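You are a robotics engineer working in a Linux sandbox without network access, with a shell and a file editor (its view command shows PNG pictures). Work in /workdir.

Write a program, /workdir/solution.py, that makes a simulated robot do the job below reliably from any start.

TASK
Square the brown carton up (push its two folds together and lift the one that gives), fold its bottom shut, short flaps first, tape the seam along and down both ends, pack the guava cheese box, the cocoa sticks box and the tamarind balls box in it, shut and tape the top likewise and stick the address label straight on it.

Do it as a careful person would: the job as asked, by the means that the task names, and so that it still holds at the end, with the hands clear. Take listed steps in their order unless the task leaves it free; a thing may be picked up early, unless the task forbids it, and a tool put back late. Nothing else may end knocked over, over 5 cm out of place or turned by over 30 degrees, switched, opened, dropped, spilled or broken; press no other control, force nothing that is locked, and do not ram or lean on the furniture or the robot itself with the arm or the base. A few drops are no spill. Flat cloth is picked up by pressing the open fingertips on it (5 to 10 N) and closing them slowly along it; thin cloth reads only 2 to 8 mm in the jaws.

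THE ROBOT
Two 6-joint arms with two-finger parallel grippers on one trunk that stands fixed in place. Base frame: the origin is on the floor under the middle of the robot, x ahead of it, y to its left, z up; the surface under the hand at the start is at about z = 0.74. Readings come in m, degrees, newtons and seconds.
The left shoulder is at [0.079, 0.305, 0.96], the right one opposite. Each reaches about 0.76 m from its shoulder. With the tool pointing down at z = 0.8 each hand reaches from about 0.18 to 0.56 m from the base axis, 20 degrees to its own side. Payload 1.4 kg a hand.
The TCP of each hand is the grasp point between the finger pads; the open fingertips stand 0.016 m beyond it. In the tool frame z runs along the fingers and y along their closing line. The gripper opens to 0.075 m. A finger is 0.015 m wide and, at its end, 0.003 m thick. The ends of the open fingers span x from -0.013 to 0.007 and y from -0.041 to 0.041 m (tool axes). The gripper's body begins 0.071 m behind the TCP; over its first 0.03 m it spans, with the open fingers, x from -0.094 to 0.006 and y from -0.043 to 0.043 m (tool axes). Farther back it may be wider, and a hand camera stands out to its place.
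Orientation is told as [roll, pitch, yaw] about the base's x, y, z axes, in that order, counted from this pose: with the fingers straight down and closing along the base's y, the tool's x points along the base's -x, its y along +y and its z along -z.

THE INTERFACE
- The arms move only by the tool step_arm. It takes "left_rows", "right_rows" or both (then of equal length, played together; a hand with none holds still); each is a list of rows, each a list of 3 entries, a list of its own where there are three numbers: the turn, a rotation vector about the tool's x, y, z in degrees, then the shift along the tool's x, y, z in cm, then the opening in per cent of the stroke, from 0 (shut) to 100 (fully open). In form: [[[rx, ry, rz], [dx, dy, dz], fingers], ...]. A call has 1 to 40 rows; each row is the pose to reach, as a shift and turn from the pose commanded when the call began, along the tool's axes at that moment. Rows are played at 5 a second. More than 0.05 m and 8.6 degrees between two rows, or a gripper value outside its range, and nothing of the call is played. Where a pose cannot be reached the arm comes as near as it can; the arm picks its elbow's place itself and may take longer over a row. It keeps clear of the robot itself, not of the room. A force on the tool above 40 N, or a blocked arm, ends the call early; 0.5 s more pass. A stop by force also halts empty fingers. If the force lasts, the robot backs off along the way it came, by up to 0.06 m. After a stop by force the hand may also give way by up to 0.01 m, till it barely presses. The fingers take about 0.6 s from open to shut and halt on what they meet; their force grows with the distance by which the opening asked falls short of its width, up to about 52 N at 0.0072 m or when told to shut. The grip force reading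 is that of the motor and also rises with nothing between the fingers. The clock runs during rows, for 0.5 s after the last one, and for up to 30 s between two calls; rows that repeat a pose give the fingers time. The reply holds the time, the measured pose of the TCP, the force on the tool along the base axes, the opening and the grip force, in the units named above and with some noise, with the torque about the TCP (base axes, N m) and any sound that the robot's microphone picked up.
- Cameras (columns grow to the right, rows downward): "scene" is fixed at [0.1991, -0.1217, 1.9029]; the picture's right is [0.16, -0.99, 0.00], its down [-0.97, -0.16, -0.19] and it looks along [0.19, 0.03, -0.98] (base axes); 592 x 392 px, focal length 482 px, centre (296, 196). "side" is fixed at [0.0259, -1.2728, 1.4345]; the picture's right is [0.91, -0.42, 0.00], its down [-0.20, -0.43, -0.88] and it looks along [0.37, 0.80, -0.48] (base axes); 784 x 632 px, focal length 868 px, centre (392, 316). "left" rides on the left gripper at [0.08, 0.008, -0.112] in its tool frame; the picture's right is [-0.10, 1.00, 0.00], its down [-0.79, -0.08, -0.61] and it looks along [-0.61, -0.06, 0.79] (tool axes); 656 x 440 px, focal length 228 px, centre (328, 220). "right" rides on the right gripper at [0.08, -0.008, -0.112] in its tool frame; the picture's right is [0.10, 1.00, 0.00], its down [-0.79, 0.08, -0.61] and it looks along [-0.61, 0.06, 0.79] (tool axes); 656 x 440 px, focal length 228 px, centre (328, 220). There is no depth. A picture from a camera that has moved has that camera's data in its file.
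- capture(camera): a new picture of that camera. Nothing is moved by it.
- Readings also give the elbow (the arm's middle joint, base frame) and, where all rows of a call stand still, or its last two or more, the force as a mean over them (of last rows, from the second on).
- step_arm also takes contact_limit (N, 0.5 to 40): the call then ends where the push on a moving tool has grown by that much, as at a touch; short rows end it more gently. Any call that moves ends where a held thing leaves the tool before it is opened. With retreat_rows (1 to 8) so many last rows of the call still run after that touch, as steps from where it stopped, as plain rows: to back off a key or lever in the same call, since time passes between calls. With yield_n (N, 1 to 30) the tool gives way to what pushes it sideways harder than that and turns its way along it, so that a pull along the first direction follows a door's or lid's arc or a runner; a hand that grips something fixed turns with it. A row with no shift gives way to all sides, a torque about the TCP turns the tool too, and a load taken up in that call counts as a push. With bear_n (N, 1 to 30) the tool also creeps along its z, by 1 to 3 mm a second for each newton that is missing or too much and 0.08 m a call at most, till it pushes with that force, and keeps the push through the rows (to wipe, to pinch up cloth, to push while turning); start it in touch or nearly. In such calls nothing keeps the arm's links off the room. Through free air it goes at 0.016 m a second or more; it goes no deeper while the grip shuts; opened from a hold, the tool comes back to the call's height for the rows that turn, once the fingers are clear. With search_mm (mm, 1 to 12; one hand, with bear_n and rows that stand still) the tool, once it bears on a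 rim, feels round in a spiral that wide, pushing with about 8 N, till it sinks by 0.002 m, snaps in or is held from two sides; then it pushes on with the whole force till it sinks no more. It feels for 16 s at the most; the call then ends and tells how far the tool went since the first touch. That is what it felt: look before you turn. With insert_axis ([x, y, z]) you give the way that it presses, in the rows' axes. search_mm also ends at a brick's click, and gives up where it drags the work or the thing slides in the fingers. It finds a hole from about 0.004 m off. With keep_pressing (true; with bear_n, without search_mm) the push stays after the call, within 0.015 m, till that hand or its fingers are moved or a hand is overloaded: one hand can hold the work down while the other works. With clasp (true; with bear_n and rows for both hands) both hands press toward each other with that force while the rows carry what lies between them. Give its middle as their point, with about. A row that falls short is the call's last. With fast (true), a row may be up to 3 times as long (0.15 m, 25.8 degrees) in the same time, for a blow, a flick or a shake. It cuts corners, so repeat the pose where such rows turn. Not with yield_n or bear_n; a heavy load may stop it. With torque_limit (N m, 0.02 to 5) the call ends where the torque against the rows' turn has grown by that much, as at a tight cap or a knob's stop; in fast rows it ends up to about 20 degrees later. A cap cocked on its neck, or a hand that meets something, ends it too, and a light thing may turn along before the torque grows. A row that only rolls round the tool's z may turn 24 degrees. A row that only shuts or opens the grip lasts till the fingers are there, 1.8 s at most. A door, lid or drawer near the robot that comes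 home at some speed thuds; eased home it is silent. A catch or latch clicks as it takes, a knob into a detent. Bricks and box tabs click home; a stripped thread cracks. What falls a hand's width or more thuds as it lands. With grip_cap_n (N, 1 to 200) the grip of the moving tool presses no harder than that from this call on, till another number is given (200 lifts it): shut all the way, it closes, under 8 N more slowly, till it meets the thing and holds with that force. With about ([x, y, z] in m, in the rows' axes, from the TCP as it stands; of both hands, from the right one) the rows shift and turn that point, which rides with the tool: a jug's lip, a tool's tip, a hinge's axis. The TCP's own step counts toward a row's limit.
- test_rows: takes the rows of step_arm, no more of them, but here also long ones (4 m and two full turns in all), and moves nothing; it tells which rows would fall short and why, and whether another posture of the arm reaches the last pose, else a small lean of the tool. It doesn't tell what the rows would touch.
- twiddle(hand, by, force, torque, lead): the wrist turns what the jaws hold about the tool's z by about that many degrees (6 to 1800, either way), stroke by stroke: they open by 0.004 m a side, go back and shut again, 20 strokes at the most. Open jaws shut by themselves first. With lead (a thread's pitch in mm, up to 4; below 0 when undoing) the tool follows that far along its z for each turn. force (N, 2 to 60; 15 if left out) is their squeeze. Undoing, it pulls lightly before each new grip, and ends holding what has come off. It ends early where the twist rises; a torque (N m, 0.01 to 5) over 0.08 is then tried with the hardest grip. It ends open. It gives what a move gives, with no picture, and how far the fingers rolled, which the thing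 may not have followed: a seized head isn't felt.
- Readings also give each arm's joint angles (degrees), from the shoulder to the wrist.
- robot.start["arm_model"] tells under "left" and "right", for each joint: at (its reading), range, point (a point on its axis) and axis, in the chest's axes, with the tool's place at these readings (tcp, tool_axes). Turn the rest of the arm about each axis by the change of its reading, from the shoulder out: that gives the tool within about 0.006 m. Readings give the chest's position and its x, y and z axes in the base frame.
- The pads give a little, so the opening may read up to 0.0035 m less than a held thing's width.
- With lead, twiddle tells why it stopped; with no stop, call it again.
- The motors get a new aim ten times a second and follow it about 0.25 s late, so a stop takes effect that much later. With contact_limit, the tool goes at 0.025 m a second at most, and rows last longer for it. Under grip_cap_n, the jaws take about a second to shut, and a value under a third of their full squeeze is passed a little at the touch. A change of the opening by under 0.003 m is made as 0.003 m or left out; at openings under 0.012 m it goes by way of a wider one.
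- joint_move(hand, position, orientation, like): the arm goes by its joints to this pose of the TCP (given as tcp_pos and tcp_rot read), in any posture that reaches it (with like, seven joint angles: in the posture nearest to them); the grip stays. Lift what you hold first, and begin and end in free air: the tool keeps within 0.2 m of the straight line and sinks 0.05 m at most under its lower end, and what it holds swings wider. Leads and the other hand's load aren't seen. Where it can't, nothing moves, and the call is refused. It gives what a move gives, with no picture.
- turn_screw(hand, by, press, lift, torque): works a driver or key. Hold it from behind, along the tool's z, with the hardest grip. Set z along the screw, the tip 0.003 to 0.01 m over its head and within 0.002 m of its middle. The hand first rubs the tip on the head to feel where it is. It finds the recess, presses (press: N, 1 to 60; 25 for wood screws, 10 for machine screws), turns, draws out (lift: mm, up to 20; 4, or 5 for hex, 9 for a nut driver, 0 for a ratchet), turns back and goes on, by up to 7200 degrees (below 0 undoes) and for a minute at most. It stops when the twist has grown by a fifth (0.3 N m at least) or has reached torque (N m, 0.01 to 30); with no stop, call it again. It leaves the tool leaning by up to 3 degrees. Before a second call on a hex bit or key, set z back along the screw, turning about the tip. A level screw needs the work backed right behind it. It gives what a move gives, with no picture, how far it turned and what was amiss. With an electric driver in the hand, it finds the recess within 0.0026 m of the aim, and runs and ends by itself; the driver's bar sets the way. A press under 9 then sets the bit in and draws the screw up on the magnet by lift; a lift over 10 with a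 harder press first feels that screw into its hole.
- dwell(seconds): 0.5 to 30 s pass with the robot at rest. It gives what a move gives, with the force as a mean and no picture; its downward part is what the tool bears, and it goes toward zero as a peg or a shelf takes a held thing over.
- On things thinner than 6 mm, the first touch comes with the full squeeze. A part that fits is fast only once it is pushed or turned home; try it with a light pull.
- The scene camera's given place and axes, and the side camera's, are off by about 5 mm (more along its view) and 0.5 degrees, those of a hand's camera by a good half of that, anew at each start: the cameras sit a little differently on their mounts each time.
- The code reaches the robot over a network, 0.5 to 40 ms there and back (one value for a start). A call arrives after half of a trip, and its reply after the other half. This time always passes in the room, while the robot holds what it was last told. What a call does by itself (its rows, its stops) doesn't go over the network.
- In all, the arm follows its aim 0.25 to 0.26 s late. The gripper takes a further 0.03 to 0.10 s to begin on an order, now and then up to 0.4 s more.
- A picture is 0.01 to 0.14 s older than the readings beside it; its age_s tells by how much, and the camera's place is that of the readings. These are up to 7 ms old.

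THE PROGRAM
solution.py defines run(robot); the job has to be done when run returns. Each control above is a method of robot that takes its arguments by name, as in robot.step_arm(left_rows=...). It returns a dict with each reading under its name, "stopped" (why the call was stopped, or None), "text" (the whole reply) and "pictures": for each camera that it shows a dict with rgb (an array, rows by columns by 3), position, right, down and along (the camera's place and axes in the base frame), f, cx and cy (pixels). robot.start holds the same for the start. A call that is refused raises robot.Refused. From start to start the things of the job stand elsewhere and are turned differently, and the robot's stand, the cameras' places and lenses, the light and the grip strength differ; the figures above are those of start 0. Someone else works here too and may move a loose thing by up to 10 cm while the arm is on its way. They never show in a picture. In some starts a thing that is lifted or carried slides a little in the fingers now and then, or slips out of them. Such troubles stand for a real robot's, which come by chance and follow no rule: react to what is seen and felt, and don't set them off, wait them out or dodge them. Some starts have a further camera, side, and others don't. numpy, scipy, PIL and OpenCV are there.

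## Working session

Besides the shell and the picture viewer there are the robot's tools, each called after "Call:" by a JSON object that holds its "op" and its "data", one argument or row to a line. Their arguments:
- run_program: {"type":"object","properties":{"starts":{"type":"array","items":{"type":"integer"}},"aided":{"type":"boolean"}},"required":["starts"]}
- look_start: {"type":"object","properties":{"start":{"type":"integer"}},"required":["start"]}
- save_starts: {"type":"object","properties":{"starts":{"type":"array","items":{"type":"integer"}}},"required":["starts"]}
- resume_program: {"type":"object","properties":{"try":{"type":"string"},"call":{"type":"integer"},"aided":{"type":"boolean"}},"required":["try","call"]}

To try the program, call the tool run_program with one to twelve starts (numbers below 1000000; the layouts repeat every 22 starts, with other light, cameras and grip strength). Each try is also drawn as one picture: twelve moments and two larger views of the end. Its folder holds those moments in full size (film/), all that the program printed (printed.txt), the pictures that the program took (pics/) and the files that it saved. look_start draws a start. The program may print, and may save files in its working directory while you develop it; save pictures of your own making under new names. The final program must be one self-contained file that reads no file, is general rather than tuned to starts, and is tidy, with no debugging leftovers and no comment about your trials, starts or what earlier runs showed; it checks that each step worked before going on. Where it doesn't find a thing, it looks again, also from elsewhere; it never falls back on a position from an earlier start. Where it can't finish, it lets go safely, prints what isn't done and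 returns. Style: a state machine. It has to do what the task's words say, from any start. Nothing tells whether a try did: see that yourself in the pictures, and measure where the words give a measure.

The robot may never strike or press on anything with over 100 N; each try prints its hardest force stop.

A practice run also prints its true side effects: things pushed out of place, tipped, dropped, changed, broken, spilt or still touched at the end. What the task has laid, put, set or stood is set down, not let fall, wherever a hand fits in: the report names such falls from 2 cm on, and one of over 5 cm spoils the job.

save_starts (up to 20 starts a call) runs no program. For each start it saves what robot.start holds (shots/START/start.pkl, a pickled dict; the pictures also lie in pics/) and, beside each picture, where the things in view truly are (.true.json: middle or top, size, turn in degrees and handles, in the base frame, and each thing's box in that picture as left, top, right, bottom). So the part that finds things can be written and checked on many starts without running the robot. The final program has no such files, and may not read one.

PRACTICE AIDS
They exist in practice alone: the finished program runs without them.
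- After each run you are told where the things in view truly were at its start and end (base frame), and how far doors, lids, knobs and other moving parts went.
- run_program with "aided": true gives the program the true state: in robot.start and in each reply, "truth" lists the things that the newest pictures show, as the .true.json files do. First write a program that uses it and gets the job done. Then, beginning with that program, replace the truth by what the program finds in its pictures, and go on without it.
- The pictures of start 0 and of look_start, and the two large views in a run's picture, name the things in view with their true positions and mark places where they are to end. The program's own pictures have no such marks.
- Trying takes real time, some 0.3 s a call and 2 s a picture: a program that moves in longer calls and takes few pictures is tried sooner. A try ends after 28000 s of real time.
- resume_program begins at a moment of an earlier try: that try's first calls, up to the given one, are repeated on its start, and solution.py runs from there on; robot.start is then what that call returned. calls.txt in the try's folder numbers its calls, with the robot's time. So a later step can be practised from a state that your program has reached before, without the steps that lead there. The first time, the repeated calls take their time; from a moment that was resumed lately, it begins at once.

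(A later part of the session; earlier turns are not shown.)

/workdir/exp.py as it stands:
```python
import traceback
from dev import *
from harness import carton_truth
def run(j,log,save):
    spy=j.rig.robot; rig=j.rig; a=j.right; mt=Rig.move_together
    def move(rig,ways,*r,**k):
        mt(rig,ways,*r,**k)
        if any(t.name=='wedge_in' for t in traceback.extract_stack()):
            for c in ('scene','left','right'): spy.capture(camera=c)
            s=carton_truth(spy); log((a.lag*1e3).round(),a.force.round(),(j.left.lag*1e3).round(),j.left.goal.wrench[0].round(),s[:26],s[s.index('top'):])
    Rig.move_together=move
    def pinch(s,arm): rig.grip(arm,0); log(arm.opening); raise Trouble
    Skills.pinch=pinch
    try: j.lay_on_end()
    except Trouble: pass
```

```bash
cd /workdir && cat parts/h_job.py
```

```text
# ------------------------------------------------------------------------------ the job

class Job(Skills):
    """The states of the job. Each looks at how things stand, and does what is left to do."""

    def __init__(self, robot):
        super().__init__(robot)
        self.bench = self.squaring_place = None
        self.turning_spot = self.zones = None
        self.packed = []

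    def run(self, state=0):
        """Go through the states. One that fails is entered again, till its patience is used up."""
        setbacks = collections.Counter()
        while state < len(STATES) and setbacks[state] < PATIENCE:
            name, step = STATES[state]
            try:
                step(self)
                state += 1
            except Moved:
                setbacks[state] += 1
                if self.right.load:
                    self.recover()
            except Trouble as trouble:
                print(f'While trying to {name}: {trouble}.')
                setbacks[state] += 3
                self.recover()
        self.recover()
        print('Not done: ' + '; '.join(name for name, _ in STATES[state:]) if STATES[state:] else 'Done.')

    # -------------------------------------------------------------------------- getting ready

    def survey(self):
        """Find all things, and calibrate the arms and the cameras on them."""
        rig, world = self.rig, self.world
        self.park(*rig.arms)
        views = [rig.look(rig.scene)]
        world.find_table(views)
        for thing in world.things:
            world.locate(thing, views)
        for arm in rig.arms:
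            for pose in self.survey_poses(arm):
                rig.travel(arm, pose)
                views.append(rig.look(arm))
            self.park(arm)
        fingers = [fingertip_term([view for view in views if view.owner is arm]) for arm in rig.arms]
        if self.carton.on_table or world.locate(self.carton, views):
            world.calibrate(views, [self.carton], (30, 20, 12), fingers)
            for reaches in ((20, 14, 10, 7, 5), (10, 7, 5)):
                world.calibrate(views, [thing for thing in world.things if thing.on_table], reaches, fingers)
                world.orient_flat_carton(views)
        missing = [thing for thing in world.things if not world.locate(thing, views)]
        if missing or not world.locate_label(views):
            raise Trouble(f'the {(missing + [self.label])[0].name} is not to be seen')
        world.calibrate(views, world.things + [self.label], (6, 4, 3, 2, 2), fingers)
        world.find_table(views)
        for arm in rig.arms:
            arm.goal = arm.pose
        self.gun.home = self.gun.x.copy()

    def survey_poses(self, arm, count=10):
        """Poses well above the table, in postures that differ as much as they can."""
        obstacles = self.world.obstacles(floor=TABLE + 0.08)
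        sights = [self.carton, self.carton, self.gun if arm is self.right else self.world.feeder]
        targets = [thing.pose.p for thing in sights if thing.on_table] or [BEST_BENCH]
        poses = (viewpoint(RANDOM.choice(targets), aim(*RANDOM.uniform((-110, 15, -150), (110, 90, 150))),
                           RANDOM.uniform(0.25, 0.42)) for _ in range(4000))
        poses = list(itertools.islice((pose for pose in poses if self.rig.ease(arm, [pose], obstacles) > 25), 60))
        q = np.array([arm.joints(pose) for pose in [arm.goal] + poses])
        distances, chosen, tour = norm(q[:, None] - q), [0], [0]
        for _ in range(count):
            chosen.append(distances[chosen].min(0).argmax())
        while set(chosen) - set(tour):
            tour.append(min(set(chosen) - set(tour), key=lambda k: distances[tour[-1], k]))
        return [poses[k - 1] for k in tour[1:]]

    def lay_out(self):
        """Choose where to square the carton and where to work on it, clear of what has to stay."""
        rig, world, carton = self.rig, self.world, self.carton
        standing = world.obstacles([carton, self.gun, *world.boxes], floor=TABLE - 0.1)
        box = lattice((-0.11, -0.135, 0), (0.11, 0.135, 0.15))
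        outside = fold_grip(2).moved((0.02, 0, 0.004))
        swing = [outside, outside.backed(0.04), fold_grip(70), fold_grip(140)]

        def places(turns):
            options = itertools.product(grid(BEST_BENCH - (0.03, 0.04, 0), 0.07, 0.11, 0.01), turns)
            options = sorted(options, key=lambda option: norm(np.r_[option[0] - BEST_BENCH, option[1] / 400]))
            return (Pose(spot, rz(BENCH_YAW + turn)) for spot, turn in options)

        def room(place, points):
            return min(1000 * standing.gap(placed(place, points)) - 12, 1000 * world.depth_on_top(place.p) - 90)

        def squaring_ease(place):
            return least(lambda: room(place, lattice((-0.235, -0.125, 0), (0.25, 0.125, 0.07))),
                         lambda: self.fold_stop(place, standing)[1] - 4,
                         lambda: rig.ease(self.right, [place @ pose for pose in swing], standing, 0),
                         lambda: 1000 * world.depth_on_top(place @ outside.p) - 20,
                         lambda: self.plan_haul(Carton.made_up(place, Carton.FRONT), [None], [self.bench], standing)[1])

        self.bench = choose(places([0]), lambda place: room(place, box), 'find room to work')
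        self.squaring_place = choose(places([-3, -7, -11, -15, -19]), squaring_ease, 'find room to square the carton')
        goal = self.flat_goal.p
        self.turning_spot = choose(
            by_distance(grid(goal, 0.14, 0.14, 0.02), goal),
            lambda spot: min(min(1000 * standing.gap(placed(pose, FLAT_SHEET)), 1000 * world.depth_on_top(pose.p) - 60)
                             for pose in self.sliding_path(spot)[1:]), 'turn the flat carton', 25)
        self.zones = [self.bench @ block((-0.2, -0.16, 0), (0.25, 0.4, 0.2)),
                      self.squaring_place @ block((-0.18, -0.15, 0), (0.28, 0.15, 0.2))]
        hand = self.right.balls(self.right.joints(self.squaring_place @ outside), 0)[12:]
        self.zones += [block(ball[:3] - ball[3] - 0.006, ball[:3] + ball[3] + 0.006) for ball in hand]

    @property
    def flat_goal(self):
        return self.squaring_place @ Pose((Carton.WIDTH / 2, 0, 0))

    def sliding_path(self, spot):
        """The flat carton's poses on its way: to a spot, round on it, and on to its goal."""
        start, goal = self.carton.pose, self.flat_goal
        corners = [start, Pose(spot, start.R), Pose(spot, goal.R), goal]
        if norm(start.turn_to(goal)) < 10:
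            corners = [start, goal]
        return [start] + [a.toward(b, share) for a, b in zip(corners, corners[1:]) for share in np.linspace(0.2, 1, 5)]

    def make_room(self):
        """Move the boxes and the tape gun out of the carton's way."""
        gun = self.gun
        zones = self.zones + [pose @ block((-0.21, -0.155, 0), (0.21, 0.155, 0.1))
                              for pose in self.sliding_path(self.turning_spot)[1:]]
        self.keep_clear(zones)
        if Solids(zones).gap(placed(gun.pose, gun.balls)) < -0.005:
            self.move_gun(zones)

    def keep_clear(self, zones=None):
        """Move the boxes that lie where the carton or the hands have to go."""
        zones = (zones or self.zones) + [self.bench @ END_ROOM]
        self.take_stock()
        for box in sorted(self.world.boxes, key=lambda box: box.x[0]):
            if box.on_table and Solids(zones).gap(placed(box.pose, box.balls)) < -0.008:
                self.set_aside(box, zones)

    def gun_ease(self, place):
        """How easily the tape gun can be taken up from a place."""
        pose = place @ Gun.GRIP
        return least(lambda: self.right.slack(pose), lambda: self.rig.ease(
            self.right, column(pose), self.world.obstacles(but=[self.gun]), Gun.jaws))

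    def move_gun(self, zones):
        """Slide the gun to a free place; if it can be done, to one from which it can be taken up."""
        gun = self.gun
        places = self.free_places(gun, zones, grid(gun.x, 0.14, 0.2, 0.02), gun.x[2] + np.arange(0, 66, 5), 0.015, -0.04)
        places = sorted(places, key=lambda place: (-(min(self.gun_ease(place), 9) // 3),
                                                   norm(np.r_[place.p - gun.pose.p, gun.pose.turn_to(place) / 600])))
        self.slide_gun(places)
        raise Moved('the tape gun has been slid aside')

    def slide_carton(self):
        """Slide and turn the flat carton, stroke by stroke, to where it is to be squared."""
        for _ in range(16):
            turn = self.carton.pose.turn_to(self.flat_goal)[2]
            spot, tolerance = (self.turning_spot, 0.04) if abs(turn) > 6 else (self.flat_goal.p, 0.012)
            if norm(self.carton.pose.p - spot) > tolerance:
                self.drag_carton(spot)
            elif abs(turn) > 6:
                self.nudge(turn)
            else:
                return
        raise Trouble('the flat carton does not come to its place')

    def drag_carton(self, spot, height=0.009, load=6):
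        """Drag the carton under two fingertips to a spot."""
        rig, carton, arm = self.rig, self.carton, self.right
        obstacles = self.world.obstacles(but=[carton])

        def way(shift):
            return [arm.upright(place + (shift, 0, height)) for place in (carton.pose.p, spot)]

        shift = choose((0, -0.03, -0.06, -0.09), lambda shift: rig.ease(arm, way(shift), obstacles), 'drag the carton')
        self.drag(carton, arm, lambda: way(shift), FULL_OPENING, load)

    def nudge(self, turn):
        """Turn the flat carton by a part of an angle, pushing at its edge next to a corner."""
        rig, carton = self.rig, self.carton
        obstacles, standing = (self.world.obstacles([carton], floor) for floor in (TABLE - 0.01, TABLE - 0.1))

        def stroke(arm, point, inward, angle):
            pivot = Pose(np.cross(UP, inward) * 0.11 ** 2 / np.cross(point, inward)[2])
            places = [carton.pose @ pivot.turned(rz(share * angle)) @ pivot.inverse() for share in np.linspace(0, 1, 5)]
            tips = [places[0] @ (point - 0.028 * inward)] + [place @ (point - 0.002 * inward) for place in places]
            return places, [arm.upright(tip + 0.002 * UP) for tip in tips]

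        def ease(option):
            places, way = stroke(*option)
            return min(rig.ease(option[0], way + [way[0].raised(HOVER), way[-1].raised(HOVER)], obstacles, 0),
                       1000 * self.world.depth_on_top(places[-1].p) - 50,
                       *[1000 * standing.gap(placed(place, FLAT_SHEET)) for place in places[1:]])

        sense = np.sign(turn)
        pushes = [(arm, end * np.array(point), end * np.array(inward)) for arm in rig.arms[::-1] for end in (1, -1)
                  for point, inward in (((0.145, -0.122 * sense, 0), (0, sense, 0)), ((0.177, 0.095 * sense, 0), (-1, 0, 0)))]
        pushes.sort(key=lambda push: norm(stroke(*push, 20 * sense)[0][-1].p - self.turning_spot))
        option = choose([(*push, sense * min(abs(turn), most)) for most in (35, 20, 10) for push in pushes],
                        ease, 'turn the flat carton', 12)
        arm = option[0]
        self.park(rig.other(arm))
        self.approach(carton, {arm: stroke(*option)[1][0].raised(HOVER)}, 0)
        places, way = stroke(*option)
        self.close_in({arm: [way[0].raised(0.012)] + way})
        rig.move(arm, way[-1].raised(HOVER))
        carton.put(places[-1])
        self.find(carton, arm)

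    # -------------------------------------------------------------------------- the carton

    def square(self):
        """Open the carton, and bend it as far past square as it then springs back."""
        self.keep_clear()
        for height in (0.0035, 0.0015, 0.0055, 0) * 2:
            if self.carton.corner > 87:
                return
            if self.carton.corner < 6:
                self.slide_carton()
            self.push_folds(height)
            self.measure_corner()
        raise Trouble('the carton does not stay square')

    def fold_stop(self, base, obstacles):
        """The left hand's pose behind the fold that stays on the table, in the base's frame; and its ease."""
        stops = [tip_at((-Carton.LENGTH / 2 - 0.007, 0, 0.0015), aim(azimuth, 55, -90)) for azimuth in (0, 8, 16, 24)]
        return best_of(stops, lambda stop: self.rig.ease(self.left, [base @ stop], obstacles, 0), 12)

    def push_folds(self, height, bend=145):
        """Push the two folds together, lift the one that gives and swing it over to an angle.

        The flat carton gives only to a push between its two layers, at this height over the table.
        """
        rig, carton, left, right = self.rig, self.carton, self.left, self.right
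        start, inset = carton.corner, 0.02 * (carton.corner > 55)

        def fold(corner):
            return carton.base @ fold_grip(corner).moved((-inset, 0, height))

        def pushed(corner):
            push, down = (np.interp(corner, FOLD_FORCES[0], forces) for forces in FOLD_FORCES[1:])
            return {left: stop.pressing(0.9 * push * outward - 6 * UP),
                    right: fold(corner).pressing(-push * outward - down * UP)}

        def swing(first, last, arms=rig.arms):
            rig.move_together({arm: [pushed(corner)[arm] for corner in np.linspace(first, last, 8)] for arm in arms}, 0.04)
            return norm(left.pose @ TIP - right.pose @ TIP)

        stop = self.fold_stop(carton.base, self.world.obstacles([carton], TABLE - 0.1))[0]
        if not stop:
            raise Trouble('the left hand does not reach the fold')
        self.approach(carton, {left: (carton.base @ stop).raised(0.05), right: fold(start).backed(0.05)}, 0)
        stop, outward = carton.base @ stop, carton.base.R[:, 0]
        self.touch_down(left, stop)
        if start < 6:
            height += self.touch_down(right, fold(2).moved(0.014 * outward - height * UP))
            rig.move(right, fold(2).moved(0.014 * outward), fold(2), speed=0.03)
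            if swing(2, 2) - swing(2, 45) < 0.012:
                swing(45, 2)
                rig.move_together({left: [stop, stop.backed(0.05)], right: [fold(2), fold(2).backed(0.05)]})
                return
            start = 45
        else:
            self.close_in({right: [fold(start).backed(0.015), fold(start)]})
        swing(start, 94)
        rig.move(left, stop, stop.backed(0.02))
        carton.shear(94)
        self.park(left)
        swing(94, bend, [right])
        rig.call('dwell', seconds=CREASING_TIME)
        rig.move(right, *[fold(corner).pressing(-down * UP) for corner, down in np.linspace((bend, 4), (92, 0), 6)],
                 fold(88).backed(0.06), speed=0.06)
        carton.shear(88)

    def measure_corner(self):
        """See at what angle the walls of the lying carton have come to rest."""
        rig, carton = self.rig, self.carton
        for arm in rig.arms:
            self.face(arm, carton.base.p + 0.07 * UP)
        evidence = self.world.evidence(carton, [rig.look(owner) for owner in (rig.scene, *rig.arms)])
< truncated lines 283-418 >
... 2)]}, 0.04)
        rig.move(left, left.goal.backed(0.07))
        carton.upper[::2] = 88

    def fold_long_flaps(self):
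        """Fold the long flaps flat, and let them spring back.

        A push slides the carton unless the other hand holds it. So the left hand takes the far flap
        by its end and turns it halfway, the right pushes the near one down, and the left opens
        and bears down on both.
        """
        rig, carton, left, right = self.rig, self.carton, self.left, self.right
        obstacles, first = self.world.obstacles(but=[carton]), carton.upper[carton.BACK]
        first *= first > 8

        def hold(dip, angle, turn=0, jaws=carton.CARD):
            axes = carton.flap(carton.BACK, angle - turn).R @ rx(270 - dip - turn / 6) @ rz(90)
            return tip_at(carton.flap(carton.BACK, angle) @ (-0.002, -0.08, 0.047), axes, FINGER_EDGE + (0, jaws / 2, 0))

        def bearing(angle, *rest, pull=0):
            pose, (down, lever) = hold(dip, angle, *rest), (np.interp(angle, CREASE[0], row) for row in CREASE[1:])
            return pose.pressing(carton.pose.R @ (0, -pull, -down), pose.inverse() @ carton.flap(carton.BACK, 90) @ (0, -0.07, lever))

        def push(azimuth, angle, force=0):
            flap = carton.flap(carton.FRONT, angle)
            pose = tip_at(flap @ (-0.003, 0.015, 0.054), carton.pose.R @ aim(azimuth, 55), (0.004, 0, 0.016))
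            return pose.pressing(force * flap.R[:, 0])

        def ease(dip):
            turns = ((first, 0), (20, 0), (40, 0), (60, 0), (58, 18), (64, 32), (78, 62), (90, 90))
            return rig.ease(left, [hold(dip, first).backed(0.055)] + [hold(dip, *turn) for turn in turns], obstacles, FLAP_JAWS)

        dip = choose(range(8, 39, 3), ease, 'take the far flap', 2)
        azimuth = choose((150, 135, 165, 120), lambda azimuth: rig.ease(right, [push(azimuth, -30), push(azimuth, 90)],
                                                                        obstacles, 0), 'push the near flap')
        rig.travel(left, hold(dip, first).backed(0.055), FLAP_JAWS)
        planned = carton.pose
        self.find(carton, left)
        if not carton.pose.is_near(planned, 0.03, 15):
            raise Trouble('the carton has slipped away')
        self.close_in({left: [hold(dip, first).backed(0.04), hold(dip, first)]})
        self.pinch(left)
        rig.move(left, *map(bearing, np.linspace(first, 40, 8)), speed=0.04)
        if right.goal.wrench.any():
            rig.move(right, right.goal.raised(0.02), right.goal.raised(0.1))
        rig.move(left, bearing(50), bearing(60), speed=0.04)
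        carton.upper[carton.BACK] = 60
        rig.travel(right, push(azimuth, -30), 0)
        self.close_in({right: [push(azimuth, -15), push(azimuth, 0), push(azimuth, 10, 3)]}, 0.03)
        force = 5
        for angle in (17, 24, 31, 39, 47, 56, 65, 74, 83, 92, 92):
            rig.move_together({left: [bearing(np.clip(90 - angle, 50, 60), pull=0.7 * force * cos_sin(angle)[0])],
                               right: [push(azimuth, angle, force)]}, 0.04)
            force += np.clip(200 * (right.lag - left.lag) @ carton.flap(carton.FRONT, angle).R[:, 0], -1.5, 1.5) + 0.3
        left.jaws = carton.CARD
        rig.move(left, bearing(52, 4, FLAP_JAWS / 2, pull=1.5), bearing(58, 18, FLAP_JAWS, pull=2.5), speed=0.02, jaws=FLAP_JAWS)
        rig.move(left, *[bearing(angle, turn, FLAP_JAWS, pull=pull)
                         for angle, turn, pull in np.linspace((64, 32, 2.5), (92, 92, 1), 4)], speed=0.04)
        rig.move_together({left: [hold(dip + (92 - angle) / 6, angle, angle, FLAP_JAWS) for angle in (75, 60, 45)],
                           right: [push(azimuth, angle) for angle in (75, 60, 45)]}, 0.04)
        rig.move_together({arm: [arm.goal.backed(0.04).raised(0.03)] for arm in rig.arms})
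        carton.upper[1::2] = 43

    # -------------------------------------------------------------------------- the tape

    def tape(self):
        """Tape the seam in one strip: up the right wall, along the top and down the left wall."""
        rig, carton, left, right = self.rig, self.carton, self.left, self.right
        self.put_gun_down()
        if self.gun_ease(self.gun.pose) < 3:
            self.move_gun(self.zones[:1])
        self.take(right, self.gun, Gun.GRIP)
        strip = Strip(rig, carton)
        rig.move(right, right.goal.raised(HOVER))

        def flatten(height):
            return tip_at(carton.rim @ (-0.07, 0, height), carton.pose.R @ aim(0, 32), FINGER_EDGE)

        rig.travel(right, strip.gun_at(strip.UP_WALL[0] + (0.05, 0, 0)))
        self.approach(carton, {left: flatten(0.06).backed(0.07)}, 0.07)
        if strip.seat.follow() > 8:
            raise Moved('the tape gun has turned in the jaws')
        self.close_in({left: [flatten(0.065), flatten(0.04)]})
        rig.move(left, flatten(0.025).pressing(-8 * UP), flatten(0.002).pressing(-21 * UP), speed=0.04, jaws=0.03)
        rig.move(right, strip.gun_at(strip.UP_WALL[0] + (0.015, 0, 0)))
        strip.roll(strip.UP_WALL, 3)
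        strip.round_corner(strip.UP_WALL, strip.FIRST_HALF)
        strip.roll(strip.FIRST_HALF, 6)
        rig.move(left, flatten(0.002), flatten(0.04))
        carton.upper[:] = 90
        self.park(left)
        strip.roll(strip.SECOND_HALF, 6)
        strip.round_corner(strip.SECOND_HALF, strip.DOWN_WALL)
        self.brace(left, [right.goal] + [strip.gun_at(place, strip.PUSH) for place in strip.DOWN_WALL],
                   offsets=(-0.01, -0.04, -0.07, 0.04))
        strip.roll(strip.DOWN_WALL, 3)
        rig.move(right, strip.gun_at(strip.DOWN_WALL[1] - (0.015, 0, 0)))
        self.unbrace(left)
        strip.cut()

    def put_gun_down(self):
        if self.right.load:
            self.put_down(self.right, self.gun.pose)
            self.find(self.gun, self.right)

    def put_gun_back(self):
        gun = self.gun
        self.put_gun_down()
        home = Pose((*gun.home[:2], TABLE), rz(gun.home[2]))
        if not gun.pose.is_near(home, 0.025, 12):
            self.slide_gun([home.toward(gun.pose, share) for share in (0, 0.1, 0.2)])
            raise Moved('the tape gun has been slid back')

    # -------------------------------------------------------------------------- the boxes

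    def packing_grip(self, box, place, obstacles):
        """The grip by which the right hand can take a box from a place to pack it; and its ease."""
        return best_of(map(box.end_grip, (0, 180)), lambda grip: self.rig.ease(
            self.right, column(place @ grip), obstacles, box.jaws))

    def set_aside(self, box, zones):
        """Move a box to a free place; if it can be done, to one from which it can be packed."""
        standing = self.carton if self.carton.bed is None else Carton.made_up(self.bench, None)
        obstacles = self.world.obstacles([box, self.carton], also=[standing])
        spots = by_distance(grid((0.35, 0.0), 0.2, 0.46, 0.02), HANDOVER)
        places = list(self.free_places(box, zones, spots, range(-90, 270, 30)))
        handy = (place for place in places if self.packing_grip(box, place, obstacles)[1] >= 8)
        self.carry_box(box, itertools.islice(handy, 300), places)

    def pack(self):
        """Put the handiest box in the carton: the first two at its ends, the third between them."""
        rig, world, carton, arm = self.rig, self.world, self.carton, self.right
        if any(self.note_if_packed(box) for box in world.boxes if box.on_table and box.handled):
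            return
        self.take_stock()
        end = (1, -1, 0)[len(self.packed)]
        grips = {box: self.packing_grip(box, box.pose, world.obstacles([box])) for box in world.boxes if box not in self.packed}
        box = min(grips, key=lambda box: (grips[box][1] < 2) * norm(box.pose.p - HANDOVER))
        grip, ease = grips[box]

        def way(last_lean):
            near, far = 0.036 * end, (0.0805 - box.size[1] / 2) * end
            return [tip_at(carton.rim @ (x, -0.034, z), carton.pose.R @ ry(-6 * end) @ aim(90, 90 - lean))
                    for x, z, lean in ((near, 0.125, 12), (near, 0.1, 10), (near, -0.007, 5), (far, -0.04, last_lean),
                                       (far, -0.06, last_lean))]

        if ease < 2:
            self.set_aside(box, carton.bulk())
            raise Moved(f'the {box.name} has been brought within reach')
        self.park(self.left)
        self.take(arm, box, grip, BOX_GRIP)
        rig.move(arm, arm.goal.raised(HOVER))
        lean = choose((0, 3, 6), lambda lean: min(map(arm.slack, way(lean))), 'reach into the carton', 3)
        self.approach(carton, {arm: way(lean)[0]}, 0)
        poses = way(lean)
        self.close_in({arm: poses[1:]})
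        arm.load, box.on_table = None, True
        rig.grip(arm, box.size[1] + 0.01)
        rig.move(arm, *poses[-2::-1])
        if not self.note_if_packed(box):
            raise Trouble(f'the {box.name} is not to be seen in the carton')

    def note_if_packed(self, box):
        """Look into the carton for a box, from one place after another."""
        def views():
            yield self.rig.look(self.right)
            self.park(self.right)
            yield self.rig.look(self.rig.scene)
            self.face(self.right, self.carton.rim.p, (75, 65), (0.3, 0.26))
            yield self.rig.look(self.right)

        if any(self.world.shows_packed(box, view) for view in views()):
            box.on_table, self.carton.filled = False, True
            self.packed.append(box)
        return box in self.packed

    # -------------------------------------------------------------------------- the label

    def take_label(self):
        """Pinch the label's free end and peel it off; first drag the carton aside if it is in the way."""
        rig, world, carton, label, arm = self.rig, self.world, self.carton, self.label, self.left

        def way_in(tilt, grip):
            pose = label.pose @ label.stance @ label.tipped(tilt, -0.015) @ grip
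            return [pose.backed(0.04), pose.backed(0.03), pose]

        def ease(option):
            (shift, tilt), slant, roll = option
            moved, grip = carton.at(carton.pose @ Pose((shift, 0, 0))), label.grip(slant, roll)
            obstacles = world.obstacles([label, carton], also=[moved])
            return least(lambda: rig.ease(arm, way_in(tilt, grip), obstacles, label.jaws),
                         lambda: rig.ease(arm, [moved.rim @ LABEL_PLACE @ LABEL_LAYING @ grip], obstacles, 0.015),
                         lambda: 1000 * world.obstacles([carton], TABLE - 0.1).gap(placed(moved.pose, moved.balls)))

        plans = sorted(itertools.product((0, 0.05, 0.1, 0.14), (18, 26, 34, 42)), key=lambda plan: plan[1] + 80 * plan[0])
        self.park(self.right)
        self.face(arm, label.pose @ label.stance.p, distances=(0.22, 0.28))
        if not world.locate_label(self.find(world.feeder, arm)):
            raise Trouble('the label is not on its feeder')
        (shift, tilt), slant, roll = choose(itertools.product(plans, (0, 10, -10, 20, -20, 30), (-90, 90)),
                                            ease, 'take the label', 4)
        if shift:
            self.drag_carton(carton.pose @ (shift + 0.01, 0, 0), carton.rim.p[2] - TABLE, 9)
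            raise Moved('the carton has been dragged aside')
        grip = label.grip(slant, roll)
        ready, *way = way_in(tilt, grip)
        self.approach(world.feeder, {arm: ready}, label.jaws)
        self.close_in({arm: way}, 0.03)
        rig.grip(arm, 0)
        rig.move(arm, way[-1].backed(0.03).raised(0.03), way[-1].backed(0.04).raised(0.07), speed=0.04)
        if arm.opening < label.thinnest:
            raise Trouble('the left hand missed the label')
        arm.load, arm.grip, label.on_table = label, grip, False

    def stick_label(self):
        """Lay the label's far end on the carton, hold it there, let go and press it down all over."""
        rig, carton, label, left, right = self.rig, self.carton, self.label, self.left, self.right

        def press(x, y):
            pose = right.upright(carton.rim @ LABEL_PLACE @ (x, y, 0))
            return [pose.raised(0.012), pose.raised(-0.002).pressing(-8 * UP)]

        laying = LABEL_PLACE @ LABEL_LAYING @ left.grip
        self.approach(carton, {left: (carton.rim @ laying).raised(0.04), right: press(0.03, 0)[0].raised(HOVER)}, 0)
        pose = carton.rim @ laying
        self.close_in({left: [pose.raised(0.025), pose]}, 0.03)
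        self.close_in({right: press(0.03, 0)}, 0.03)
        left.load = None
        rig.grip(left, 0.015)
        rig.move(left, pose.backed(0.04), pose.backed(0.07).raised(0.02), speed=0.04)
        self.park(left)
        for spot in itertools.product((0.03, 0, -0.03), (0, 0.02, -0.02)):
            rig.move(right, right.goal.raised(0.015), *press(*spot), speed=0.04)
        rig.move(right, right.goal.raised(HOVER))

    def look_over(self):
        for arm in self.rig.arms:
            self.face(arm, self.carton.rim.p)
        views = self.find(self.carton, *self.rig.arms)
        self.world.fit_shape(views)
        return views


PATIENCE = 12
CREASING_TIME = 8
BEST_BENCH = np.array([0.425, -0.11, TABLE])
BENCH_YAW = -90
END_ROOM = block((0, -0.15, 0), (0.33, 0.15, 0.2))
SLANT = np.array([-0.094, 0, -0.05])
FINGER_EDGE = np.array([0.007, 0, 0.016])
FLAP_JAWS = 0.04
CREASE = ((0, 10, 48, 90), (0, 1.5, 7.5, 12), (0.07, 0.07, 0.037, 0.047))
LABEL_PLACE = Pose((0, -0.035, Carton.CARD / 2))
LABEL_LAYING = Label.tipped(21, 0.035)
HANDOVER = np.array([0.33, 0.09, TABLE])
FLAT_SHEET = lattice((-0.178, -0.122, 0), (0.178, 0.122, 0))
FOLD_FORCES = ((2, 15, 30, 45, 65, 94, 115, 140), (15, 15, 12, 8, 6, 3.5, 0.5, 0), (0, 1, 2, 3, 5, 10, 9, 6))


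def fold_grip(corner):
    """The pose that pushes at the free fold, in the frame of the wall on the table."""
    c, s = cos_sin(corner)
    return tip_at((Carton.LENGTH / 2 + Carton.WIDTH * c, 0, Carton.WIDTH * s - 0.0034), aim(180, 45, 90))


STATES = [('survey the table', Job.survey),
          ('lay out the work', Job.lay_out),
          ('make room', Job.make_room),
          ('slide the flat carton into reach', Job.slide_carton),
          ('square the carton up', Job.square),
          ('stand it on its top', Job.stand_up),
          ('fold the bottom shut', Job.fold_flaps),
          ('tape the bottom', Job.tape),
          ('put the tape gun down', Job.put_gun_down),
          ('lay the carton on its end', Job.lay_on_end),
          ('stand it on its bottom', Job.stand_up),
          ('pack the first box', Job.pack),
          ('pack the second box', Job.pack),
          ('pack the third box', Job.pack),
          ('fold the top shut', Job.fold_flaps),
          ('tape the top', Job.tape),
          ('put the tape gun back', Job.put_gun_back),
          ('take the label', Job.take_label),
          ('stick the label on', Job.stick_label)]


def run(robot):
    Job(robot).run()
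```

```bash
cd /workdir && sed -n 276,420p parts/h_job.py
```

```text
    def measure_corner(self):
        """See at what angle the walls of the lying carton have come to rest."""
        rig, carton = self.rig, self.carton
        for arm in rig.arms:
            self.face(arm, carton.base.p + 0.07 * UP)
        evidence = self.world.evidence(carton, [rig.look(owner) for owner in (rig.scene, *rig.arms)])

        def fits(corner):
            carton.shear(corner)
            return agreement(evidence, carton.pose @ inner_points(carton, 300)[None]).mean()

        carton.shear(max(range(2, 110, 3), key=fits))
        self.world.fit_shape(self.find(carton, *rig.arms))

    def carry(self, beds, places):
        """Carry the carton by a flap to one of these places, to lie on one of these walls or to stand."""
        rig, carton = self.rig, self.carton
        plan = self.plan_haul(carton, beds, places)[0]
        if not plan:
            raise Trouble('there is no way to carry the carton')
        place, lift, haul = plan
        arm, after, body = haul.arm, haul.pinch.carton.at(place), carton.middle.inverse() @ haul.start
        helper = rig.other(arm)
        self.park(helper)
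        self.approach(carton, {arm: haul.way_in()[0]}, Pinch.JAWS)
        haul.start = carton.middle @ body
        ready, taken = haul.way_in()[1:]
        if haul.pinch.by_end:
            self.wedge_in(arm, ready, taken)
        else:
            self.close_in({arm: [ready, taken]})
        self.pinch(arm)
        self.unbrace(helper)
        rig.move(arm, *[frame @ haul.pinch.pose for frame in haul.flight(after.middle, lift)])
        down, clear = haul.way_out(after.middle)
        rig.move(arm, down, speed=0.04)
        carton.x, carton.bed = after.x, after.bed
        if haul.pinch.by_end:
            self.brace(helper, [down, clear])
        rig.grip(arm, 0.014 if haul.pinch.by_end else Pinch.JAWS)
        rig.move(arm, clear)
        self.unbrace(helper)
        if carton.bed is None:
            carton.name_sides(BENCH_YAW)
        self.look_over()

    def centre(self, slack=0.012):
        """Set the standing carton on the bench, unless it stands there."""
        if not self.carton.pose.is_near(self.bench, slack, 250 * slack):
            self.carry([None], [self.bench, self.bench.turned(rz(180))])

    def tumble(self, *beds):
        """Give the carton a quarter turn, on to one of these walls or to stand."""
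        turns = sorted(range(0, 360, 15), key=lambda turn: abs(nearest(turn, 0)))
        self.carry(beds, [self.bench @ Pose((0, -back, 0), rz(turn)) for back in (0, 0.03, 0.06) for turn in turns])

    def push_into_reach(self):
        """Push the lying carton away along an arc, till a hand has room to take its upper flap."""
        rig, carton, arm = self.rig, self.carton, self.right
        obstacles = self.world.obstacles([carton], TABLE - 0.1)

        def places(length, radius):
            pivot = Pose((radius, 0, 0))
            return [carton.pose @ pivot.turned(rz(-math.degrees(arc / radius))) @ pivot.inverse()
                    for arc in np.linspace(0, length, 5)]

        def way(length, radius):
            fingers = tip_at((-0.1 ** 2 / radius, -0.135, 0.132), aim(90, 88))
            return [carton.pose @ fingers.moved((0, -0.02, 0))] + [place @ fingers for place in places(length, radius)]

        def ease(arc):
            return least(lambda: min(1000 * obstacles.gap(placed(place, carton.balls)) for place in places(*arc)[2:]) - 5,
                         lambda: rig.ease(arm, way(*arc), obstacles),
                         lambda: self.plan_haul(carton.at(places(*arc)[-2]), [None], [self.bench])[1])

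        arc = choose(itertools.product((0.02, 0.035, 0.05, 0.07, 0.1), (0.2, 0.13, 0.4, 2)), ease, 'get at the carton', 5)
        self.park(self.left)
        self.approach(carton, {arm: way(*arc)[0].raised(0.035)}, FULL_OPENING)
        poses = way(*arc)
        self.close_in({arm: poses + [poses[-2].raised(0.03)]})
        carton.put(places(*arc)[-1])
        self.look_over()

    def stand_up(self):
        carton = self.carton
        self.keep_clear()
        if carton.bed == carton.FRONT and self.plan_haul(carton, [None], [self.bench])[1] < 2:
            self.push_into_reach()
            raise Moved('the carton has been pushed into reach')
        if carton.bed is not None:
            self.tumble(None)
        self.centre()

    def lay_on_end(self):
        self.keep_clear()
        if self.carton.bed is None:
            self.tumble(Carton.LEFT, Carton.RIGHT)

    # -------------------------------------------------------------------------- the flaps

    def fold_flaps(self):
        """Fold the short flaps in, and the long ones over them till they hold them down."""
        carton = self.carton
        self.keep_clear()
        if carton.upper[::2].min() < 60 or self.measure_long_flaps().max() < 12:
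            carton.upper[::2] = np.minimum(carton.upper[::2], 45)
            self.centre(0.025)
            self.fold_short_flaps()
        self.fold_long_flaps()
        if self.measure_long_flaps().min() < 33:
            raise Trouble('the flaps do not stay folded')

    def measure_long_flaps(self):
        """See at what angles the long flaps have come to rest."""
        carton, views = self.carton, self.look_over()
        evidence = self.world.evidence(carton, views)

        def fits(k, angle):
            carton.upper[k] = angle
            return outline_match(evidence)

        for k in (carton.FRONT, carton.BACK) * 2:
            carton.upper[k] = max(range(0, 49, 4), key=functools.partial(fits, k))
        self.world.fit_shape(views)
        return carton.upper[1::2]

    def fold_short_flaps(self):
        """Push both short flaps in at once, and lay the right hand's slanted edge across both."""
        rig, carton, left, right = self.rig, self.carton, self.left, self.right

        def push(arm, angle):
            flap = carton.flap(1 - arm.side, angle)
            axes = carton.pose.R @ (aim(10, 36) if arm is left else aim(180, 52, 180))
            pose = tip_at(flap @ (-0.006, 0, 0.052), axes)
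            return pose.pressing(np.interp(angle, (0, 10, 100), (0, 2, 4.5)) * flap.R[:, 0])

        self.approach(carton, {arm: push(arm, -35) for arm in rig.arms}, 0)
        self.close_in({arm: [push(arm, angle) for angle in (-15, 0, 10, 24)] for arm in rig.arms}, 0.015)
        rig.move_together({arm: [push(arm, angle) for angle in np.linspace(32, 94 - 4 * arm.side, 8)] for arm in rig.arms}, 0.04)
        across = tip_at(carton.rim @ (-0.05, -0.021, 0.001), right.goal.R)
        rig.move(right, right.goal.raised(0.04), across.raised(0.06), across.raised(0.04), across.pressing(-4 * UP, SLANT), speed=0.07)
        rig.move_together({left: [push(left, 70)], right: [across.pressing(-9 * UP, (TIP + SLANT) / 2)]}, 0.04)
        rig.move(left, left.goal.backed(0.07))
        carton.upper[::2] = 88
```

```bash
cd /workdir && sed -n 1,330p parts/g_skills.py
```

```text
# ------------------------------------------------------------------------------ skills

HOVER = 0.07
BOX_GRIP = 16
BRACE, BRACE_JAWS = 15, 0.02


class Skills:
    """Looking at things, picking them up and putting them down."""

    def __init__(self, robot):
        self.world = World()
        self.rig = Rig(robot, self.world)
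        self.left, self.right = self.rig.arms
        self.carton, self.gun, self.label = self.world.carton, self.world.gun, self.world.label

    def park(self, *arms):
        for arm in arms:
            self.rig.travel(arm, arm.tool(np.array([35.0 * arm.side, 0, 80, 40, 0, 0])), FULL_OPENING)

    def recover(self):
        """Stop pressing, put down what is held and draw the hands back, as far as each of that goes."""
        arms = sorted(self.rig.arms, key=lambda arm: bool(arm.load))
        for arm, step in [*itertools.product(arms, [self.withdraw]), *itertools.product(arms, [self.put_back, self.park])]:
            try:
                step(arm)
            except Trouble as trouble:
                print(f'While drawing the {arm.name} hand back: {trouble}.')

    def withdraw(self, arm):
        """Take a hand a little way off what it touches or pinches."""
        rig, obstacles = self.rig, self.world.obstacles()
        if arm.load and arm.opening < arm.load.thinnest:
            arm.load.put(Pose(arm.pose.p, arm.load.pose.R))
            arm.load.on_table, arm.load = True, None
        if rig.room(arm, arm.joints(arm.pose), obstacles) < 0.015:
            pose = arm.pose
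            rig.move(arm, pose)
            if not arm.load and arm.opening > arm.jaws + 0.001:
                rig.grip(arm, min(arm.opening + 0.015, FULL_OPENING))
            ways = [pose.backed(back).raised(up) for back, up in ((0.04, 0.01), (0.03, 0.03), (0, 0.05), (0.02, 0.15))]
            rig.move(arm, best_of(ways, lambda way: rig.ease(arm, [way], obstacles))[0] or ways[0], speed=0.05)

    def put_back(self, arm):
        if arm.load and arm.load is not self.label:
            self.put_down(arm, arm.load.pose)

    def face(self, arm, target, dips=(60, 45, 75), distances=(0.3, 0.36, 0.25, 0.45)):
        """Bring a hand to where its camera has a point in plain view."""
        obstacles, other = self.world.obstacles(), self.rig.other(arm)
        beside = other.bulk(other.goal)
        options = (viewpoint(target, aim(arm.bearing(target) + arm.side * swing, dip), distance)
                   for distance in distances for dip in dips for swing in (-25, 0, -45, 20))
        pose = choose(options, lambda pose: min(self.rig.ease(arm, [pose], obstacles, FULL_OPENING),
                                                1000 * ball_gap(arm.balls(arm.joints(pose)), beside)),
                      'get a look', 15)
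        self.rig.travel(arm, pose, FULL_OPENING)

    def find(self, thing, *arms):
        """Find a thing with the scene camera and these hands' cameras, or else from elsewhere."""
        rig = self.rig
        views = [rig.look(owner) for owner in (rig.scene, *arms)]
        if self.world.locate(thing, views):
            return views
        for arm in rig.arms:
            if not arm.load:
                self.park(arm)
        views = [rig.look(rig.scene)]
        for arm in rig.arms:
            if not arm.load:
                self.face(arm, thing.pose.p, distances=(0.36, 0.45, 0.6))
                views.append(rig.look(arm))
                self.park(arm)
        if not self.world.locate(thing, views):
            raise Trouble(f'the {thing.name} is not to be seen')
        return views

    def take_stock(self):
        """Look for those of the loose things that are not seen where they were."""
        world, views = self.world, [self.rig.look(self.rig.scene)]
        for thing in world.things:
            if thing.on_table and is_gone(thing, world.evidence(thing, views)):
                world.locate(thing, views)

    def approach(self, thing, poses, jaws):
        """Bring hands to poses that were planned for a thing, and see that it is still there."""
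        planned = thing.pose
        jaws = jaws if isinstance(jaws, dict) else dict.fromkeys(poses, jaws)
        for arm, pose in poses.items():
            self.rig.travel(arm, pose, jaws[arm])
        self.find(thing, *poses)
        if not thing.pose.is_near(planned, 0.015, 8):
            raise Moved(f'the {thing.name} has moved')
        for arm, pose in poses.items():
            self.rig.travel(arm, pose, jaws[arm])

    def seems_moved(self, thing, arm):
        """Whether a hand's picture casts doubt on a thing's place."""
        seen, view = copy.deepcopy(thing), self.rig.look(arm)
        evidence = {(seen, view): self.world.evidence(thing, [view])[thing, view]}
        fit({seen: thing.x}, evidence, (30, 20, 12, 8, 5, 3))
        return is_gone(thing, evidence) or not seen.pose.is_near(thing.pose, 0.012, 10)

    def close_in(self, ways, speed=0.05):
        """Go to the first pose of each hand's way, settle there and go on slowly."""
        self.rig.move_together({arm: way[:1] for arm, way in ways.items()})
        self.rig.settle(*ways)
        self.rig.move_together({arm: way[1:] for arm, way in ways.items()}, speed)

    def touch_down(self, arm, pose):
        """Set the fingertips down on what lies under a pose; gives how much higher that is."""
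        self.close_in({arm: [pose.raised(0.014), pose.raised(-0.003).pressing(-3 * UP)]}, 0.03)
        return (arm.pose @ TIP - pose @ TIP)[2]

    def take(self, arm, thing, grip, force=200):
        """Grasp a thing from above; grip is the tool's pose in the thing's frame."""
        for wary in (True, False):
            self.approach(thing, {arm: (thing.pose @ grip).raised(HOVER)}, thing.jaws)
            pose = thing.pose @ grip
            self.rig.move(arm, pose.raised(0.04))
            if not (wary and self.seems_moved(thing, arm)):
                self.close_in({arm: [pose.raised(0.04), pose]})
                if not (wary and self.seems_moved(thing, arm)):
                    break
            self.rig.move(arm, pose.raised(HOVER))
        self.rig.grip(arm, 0, force)
        if arm.opening < thing.thinnest:
            raise Trouble(f'the {arm.name} hand missed the {thing.name}')
        arm.load, arm.grip, thing.on_table, thing.handled = thing, grip, False, True

    def pinch(self, arm):
        self.rig.grip(arm, 0)
        if arm.opening < 0.001:
            raise Trouble(f'the {arm.name} hand missed the flap')

    def plan_brace(self, arm, carton, other_poses, offsets=(-0.01, -0.04, 0.04), enough=22):
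        """A pose on the carton's shut upper side, clear of where the other hand has to go; and its ease."""
        rig, other, roof = self.rig, self.rig.other(arm), carton.roof
        obstacles = self.world.obstacles([self.carton], also=[carton])
        beside = np.vstack([other.bulk(pose) for pose in other_poses])

        def ease(pose):
            return least(lambda: rig.ease(arm, [pose.raised(0.012)], obstacles, BRACE_JAWS) - 8,
                         lambda: 1000 * min(ball_gap(arm.bulk(way, BRACE_JAWS), beside)
                                            for way in (pose.raised(0.02), pose.pressing(-BRACE * UP))))

        return best_of((tip_at(roof @ (x, y, 0), aim(arm.side * azimuth, dip, arm.side * roll))
                        for x in offsets for y in (0, -0.03, -0.045, 0.03) for roll in (-40, -20, -60, 45)
                        for azimuth in (*range(-30, -106, -15), -15) for dip in (56, 62, 48, 40)), ease, enough)

    def brace(self, arm, other_poses, **where):
        """Hold the carton down."""
        rig, pose = self.rig, self.plan_brace(arm, self.carton, other_poses, **where)[0]
        if not pose:
            raise Trouble('there is no way to hold the carton down')
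        rig.travel(arm, pose.raised(0.02), BRACE_JAWS)
        rig.move(arm, pose, pose.pressing(-BRACE * UP), speed=0.05)

    def unbrace(self, arm):
        if arm.goal.wrench.any():
            self.rig.move_together({hand: [hand.goal.raised(0), hand.goal.raised(0.02 * (hand is arm))] for hand in self.rig.arms})
            self.park(arm)

    def wedge_in(self, arm, ready, taken):
        """Hold the carton down, and push the jaws over the end of a long flap that it stands on.

        One finger has to swing the short flap in. That catches on a long flap which leans inward,
        and comes free as the carton is swayed.
        """
        rig, helper, way = self.rig, self.rig.other(arm), unit(taken.p - ready.p)
        self.brace(helper, [ready, taken])
        held, across = helper.goal, self.carton.pose.R[:, 1]
        self.close_in({arm: [ready, ready.toward(taken, 0.65)]})
        for sway in (-3, 3, -5, 5):
            if (arm.lag - helper.lag) @ way > 0.007:
                rig.move(arm, ready.toward(taken, 0.3))
                rig.move(helper, held.pressing(sway * across - BRACE * UP))
                rig.move(helper, held)
                rig.move(arm, ready.toward(taken, 0.65))
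        rig.move(arm, taken, speed=0.05)
        rig.push_home(arm, way)

    def release(self, arm):
        """Let go of the thing held, which stands on something, and rise from it."""
        thing = arm.load
        thing.put(arm.goal @ arm.grip.inverse())
        arm.load, thing.on_table = None, True
        self.rig.grip(arm, thing.jaws)
        self.rig.move(arm, arm.goal.raised(HOVER))

    def put_down(self, arm, place):
        pose = place @ arm.grip
        self.rig.travel(arm, pose.raised(0.03))
        self.close_in({arm: [pose.raised(0.015), pose.raised(-0.001)]}, 0.03)
        self.release(arm)

    def carry_box(self, box, good_places, other_places):
        """Move a box to the first of the places that one of the hands can bring it to."""
        rig, obstacles, jaws = self.rig, self.world.obstacles(but=[box]), box.jaws

        def ease(arm, pose):
            return rig.ease(arm, column(pose), obstacles, jaws)

        holds = [(arm, box.grip(turn, shift, lean, cant), box.grip(turn, shift, lean, 0, cant))
                 for cant in (0, 10, -10, 20, -20) for shift in (0, 0.02, -0.02) for lean in (0, 15, -15, 30, -30, 45)
                 for turn in (0, 180) for arm in rig.arms]
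        holds = [(*hold, ease(hold[0], box.pose @ hold[1])) for hold in holds]
        holds = sorted((hold for hold in holds if hold[3] > 0), key=lambda hold: -min(hold[3], 8))[:16]

        def plan(places):
            return best_of(itertools.product(places, holds), lambda way: min(way[1][3], ease(way[1][0], way[0] @ way[1][2])),
                           min([8] + [hold[3] for hold in holds[:1]]))[0]

        way = plan(good_places) or plan(other_places)
        if not way:
            self.drag_box(box)
            raise Moved(f'the {box.name} has been dragged into the open')
        place, (arm, grip, seated, _) = way
        self.park(rig.other(arm))
        self.take(arm, box, grip, BOX_GRIP)
        rig.move(arm, arm.goal.raised(0.03))
        arm.grip = seated
        self.put_down(arm, place)
        self.find(box, arm)

    def drag(self, thing, arm, way, jaws, load):
        """Drag a thing under the fingertips; way gives their first and last pose for the thing as it lies."""
        rig = self.rig
        self.park(rig.other(arm))
        self.approach(thing, {arm: way()[0].raised(HOVER)}, jaws)
        first, last = way()
        self.close_in({arm: [first.raised(0.015), first]}, 0.03)
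        rig.shove(arm, last, load)
        rig.move(arm, last, last.raised(HOVER))
        thing.x[:2] += (last @ TIP - first @ TIP)[:2]
        self.find(thing, arm)

    def drag_box(self, box):
        """Drag a box that no hand can take to a free place nearby."""
        rig, obstacles = self.rig, self.world.obstacles(but=[box])
        spots = by_distance(grid(box.x, 0.08, 0.08, 0.02), box.pose.p)[1:]
        places = itertools.islice(self.free_places(box, [self.world.leaflet], spots, box.x[2:], depth=0.075), 6)

        def way(place, dip, roll, azimuth, arm):
            return [tip_at(pose.p + box.size[2] * UP, aim(azimuth, dip, roll)) for pose in (box.pose, place)]

        option = choose(itertools.product(places, (90, 105, 120, 70), (0, 90, -90), range(-120, 121, 30), rig.arms),
                        lambda option: rig.ease(option[-1], sum(map(column, way(*option)), []), obstacles, BRACE_JAWS),
                        f'move the {box.name}')
        self.drag(box, option[-1], lambda: way(*option), BRACE_JAWS, 9)

    def free_places(self, thing, zones, spots, yaws, margin=0.035, depth=0.025):
        """Poses of a thing on the table that are clear of some zones and of the other things."""
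        others = [other.bulk() for other in self.world.things + [self.label] if other.on_table and other is not thing]
        others, zones = Solids(np.concatenate([[self.world.leaflet]] + others)), Solids(zones)
        for spot, yaw in itertools.product(spots, yaws):
            place = Pose(spot, rz(yaw))
            balls = placed(place, thing.balls)
            if zones.gap(balls) > 0 and others.gap(balls) > margin and self.world.depth_on_top(balls[:, :3]).min() > depth:
                yield place

    def slide_gun(self, places):
        """Slide the tape gun by its handle to the first of the places that the hand can follow."""
        rig, gun, arm = self.rig, self.gun, self.right
        obstacles = self.world.obstacles(but=[gun])

        def ease(option):
            place, grip = option
            return rig.ease(arm, column(place @ grip) + column(gun.pose @ grip), obstacles, Gun.jaws)

        place, grip = choose(itertools.product(places, gun.SLIDING_GRIPS), ease, 'move the tape gun')
        self.take(arm, gun, grip)
        rig.move(arm, *[gun.pose.toward(place, share) @ grip for share in np.linspace(0.2, 1, 5)], speed=0.06)
        rig.settle(arm)
        self.release(arm)
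        self.find(gun, arm)

    def plan_haul(self, carton, beds, places, obstacles=None):
        """A way to carry the carton to one of these places and on to one of these beds; and its ease."""
        obstacles, hauls = obstacles or self.world.obstacles(but=[self.carton]), []
        for bed in beds:
            after, laying = carton.tumbled(bed), carton.bed is None and bed is not None
            holds = ([(end, -end * slant) for end in (1, -1) for slant in (132, 134, 130)] if laying else
                     itertools.product((0, -0.3, 0.3, -0.6, 0.6), sorted(range(-66, 67, 11), key=abs)))
            for (offset, slant), k, side in itertools.product(holds, (carton.FRONT, carton.BACK), (1, -1)):
                pinch, start = Pinch(after, k, offset, slant, side), carton.middle.turned(rx(180 * laying))
                hauls += [Haul(self.rig, obstacles, arm, pinch, start, tilt) for arm in self.rig.arms
                          for tilt in ((13, 17, 21) if carton.bed == carton.FRONT else (0,))]
        hauls = sorted((haul for haul in hauls if haul.ease > 0), key=lambda haul: haul.tilt / 2 - min(haul.ease, 12))

        @functools.cache
        def sequel(after, place):
            return math.inf if after.bed is None else self.plan_haul(after.at(place), [None], places[:24])[1]

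        def support(haul, place):
            after, helper = haul.pinch.carton.at(place), self.rig.other(haul.arm)
            return self.plan_brace(helper, after, haul.way_out(after.middle), enough=8)[1] if haul.pinch.by_end else math.inf

        def ease(plan):
            place, lift, haul = plan
            return least(lambda: haul.ease, lambda: haul.ease_to(place @ haul.pinch.carton.stance(), lift),
                         lambda: sequel(haul.pinch.carton, place), lambda: support(haul, place))

        lifts = (0.009,) if carton.filled else (0.025, 0.06)
        return best_of(itertools.product(places, lifts, hauls[:80]), ease, min([8] + [haul.ease for haul in hauls[:1]]))


class Pinch:
    """A hold on one of the carton's upper flaps, by its edge or by its end, in the carton's frame."""

    JAWS, DEPTH = 0.045, 0.019

    def __init__(self, carton, k, offset, slant, side):
        flap, width = carton.middle.inverse() @ carton.flap(k, carton.upper[k]), carton.wall(k)[1]
        axes, touched = rx(180 + slant) @ rz(90 * side), [3 * k + 1]
        self.by_end = abs(slant) > 90
        if self.by_end:
            tip, self.out = (0, offset * (width - self.DEPTH), 0.043), offset * axes[1]
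            touched.append(3 * ((k - offset) % 4) + 1)
        else:
            tip, self.out = (0, offset * width, carton.FLAP - self.DEPTH), UP / axes[2, 2]
        self.pose = flap @ tip_at(tip, axes)
        self.carton, self.blocks = carton, carton.stance().inverse() @ carton.shape()
        self.untouched = np.delete(self.blocks, touched, 0)

    def room(self, pose):
        """The gap between the carton and the open hand at a pose."""
        finger = FINGER + (0, self.JAWS / 2, 0, 0)
        return min(Solids(self.untouched).gap(placed(pose, np.vstack([finger, finger * (1, -1, 1, 1)]))),
                   Solids(self.blocks).gap(placed(pose, np.vstack([PALM, STALK]))))
```

```bash
cd /workdir && sed -i '1i import traceback' exp.py && cat solution.py && cat cfg.json
```

```text
import sys
sys.path.insert(0,'/workdir')
def run(robot):
    import harness
    harness.run(robot)
{"resume": "/workdir/runs/119_start25/st/359.pkl", "state": "", "stop": "", "exp": "1", "step": {}, "cams": ["side"]}
```

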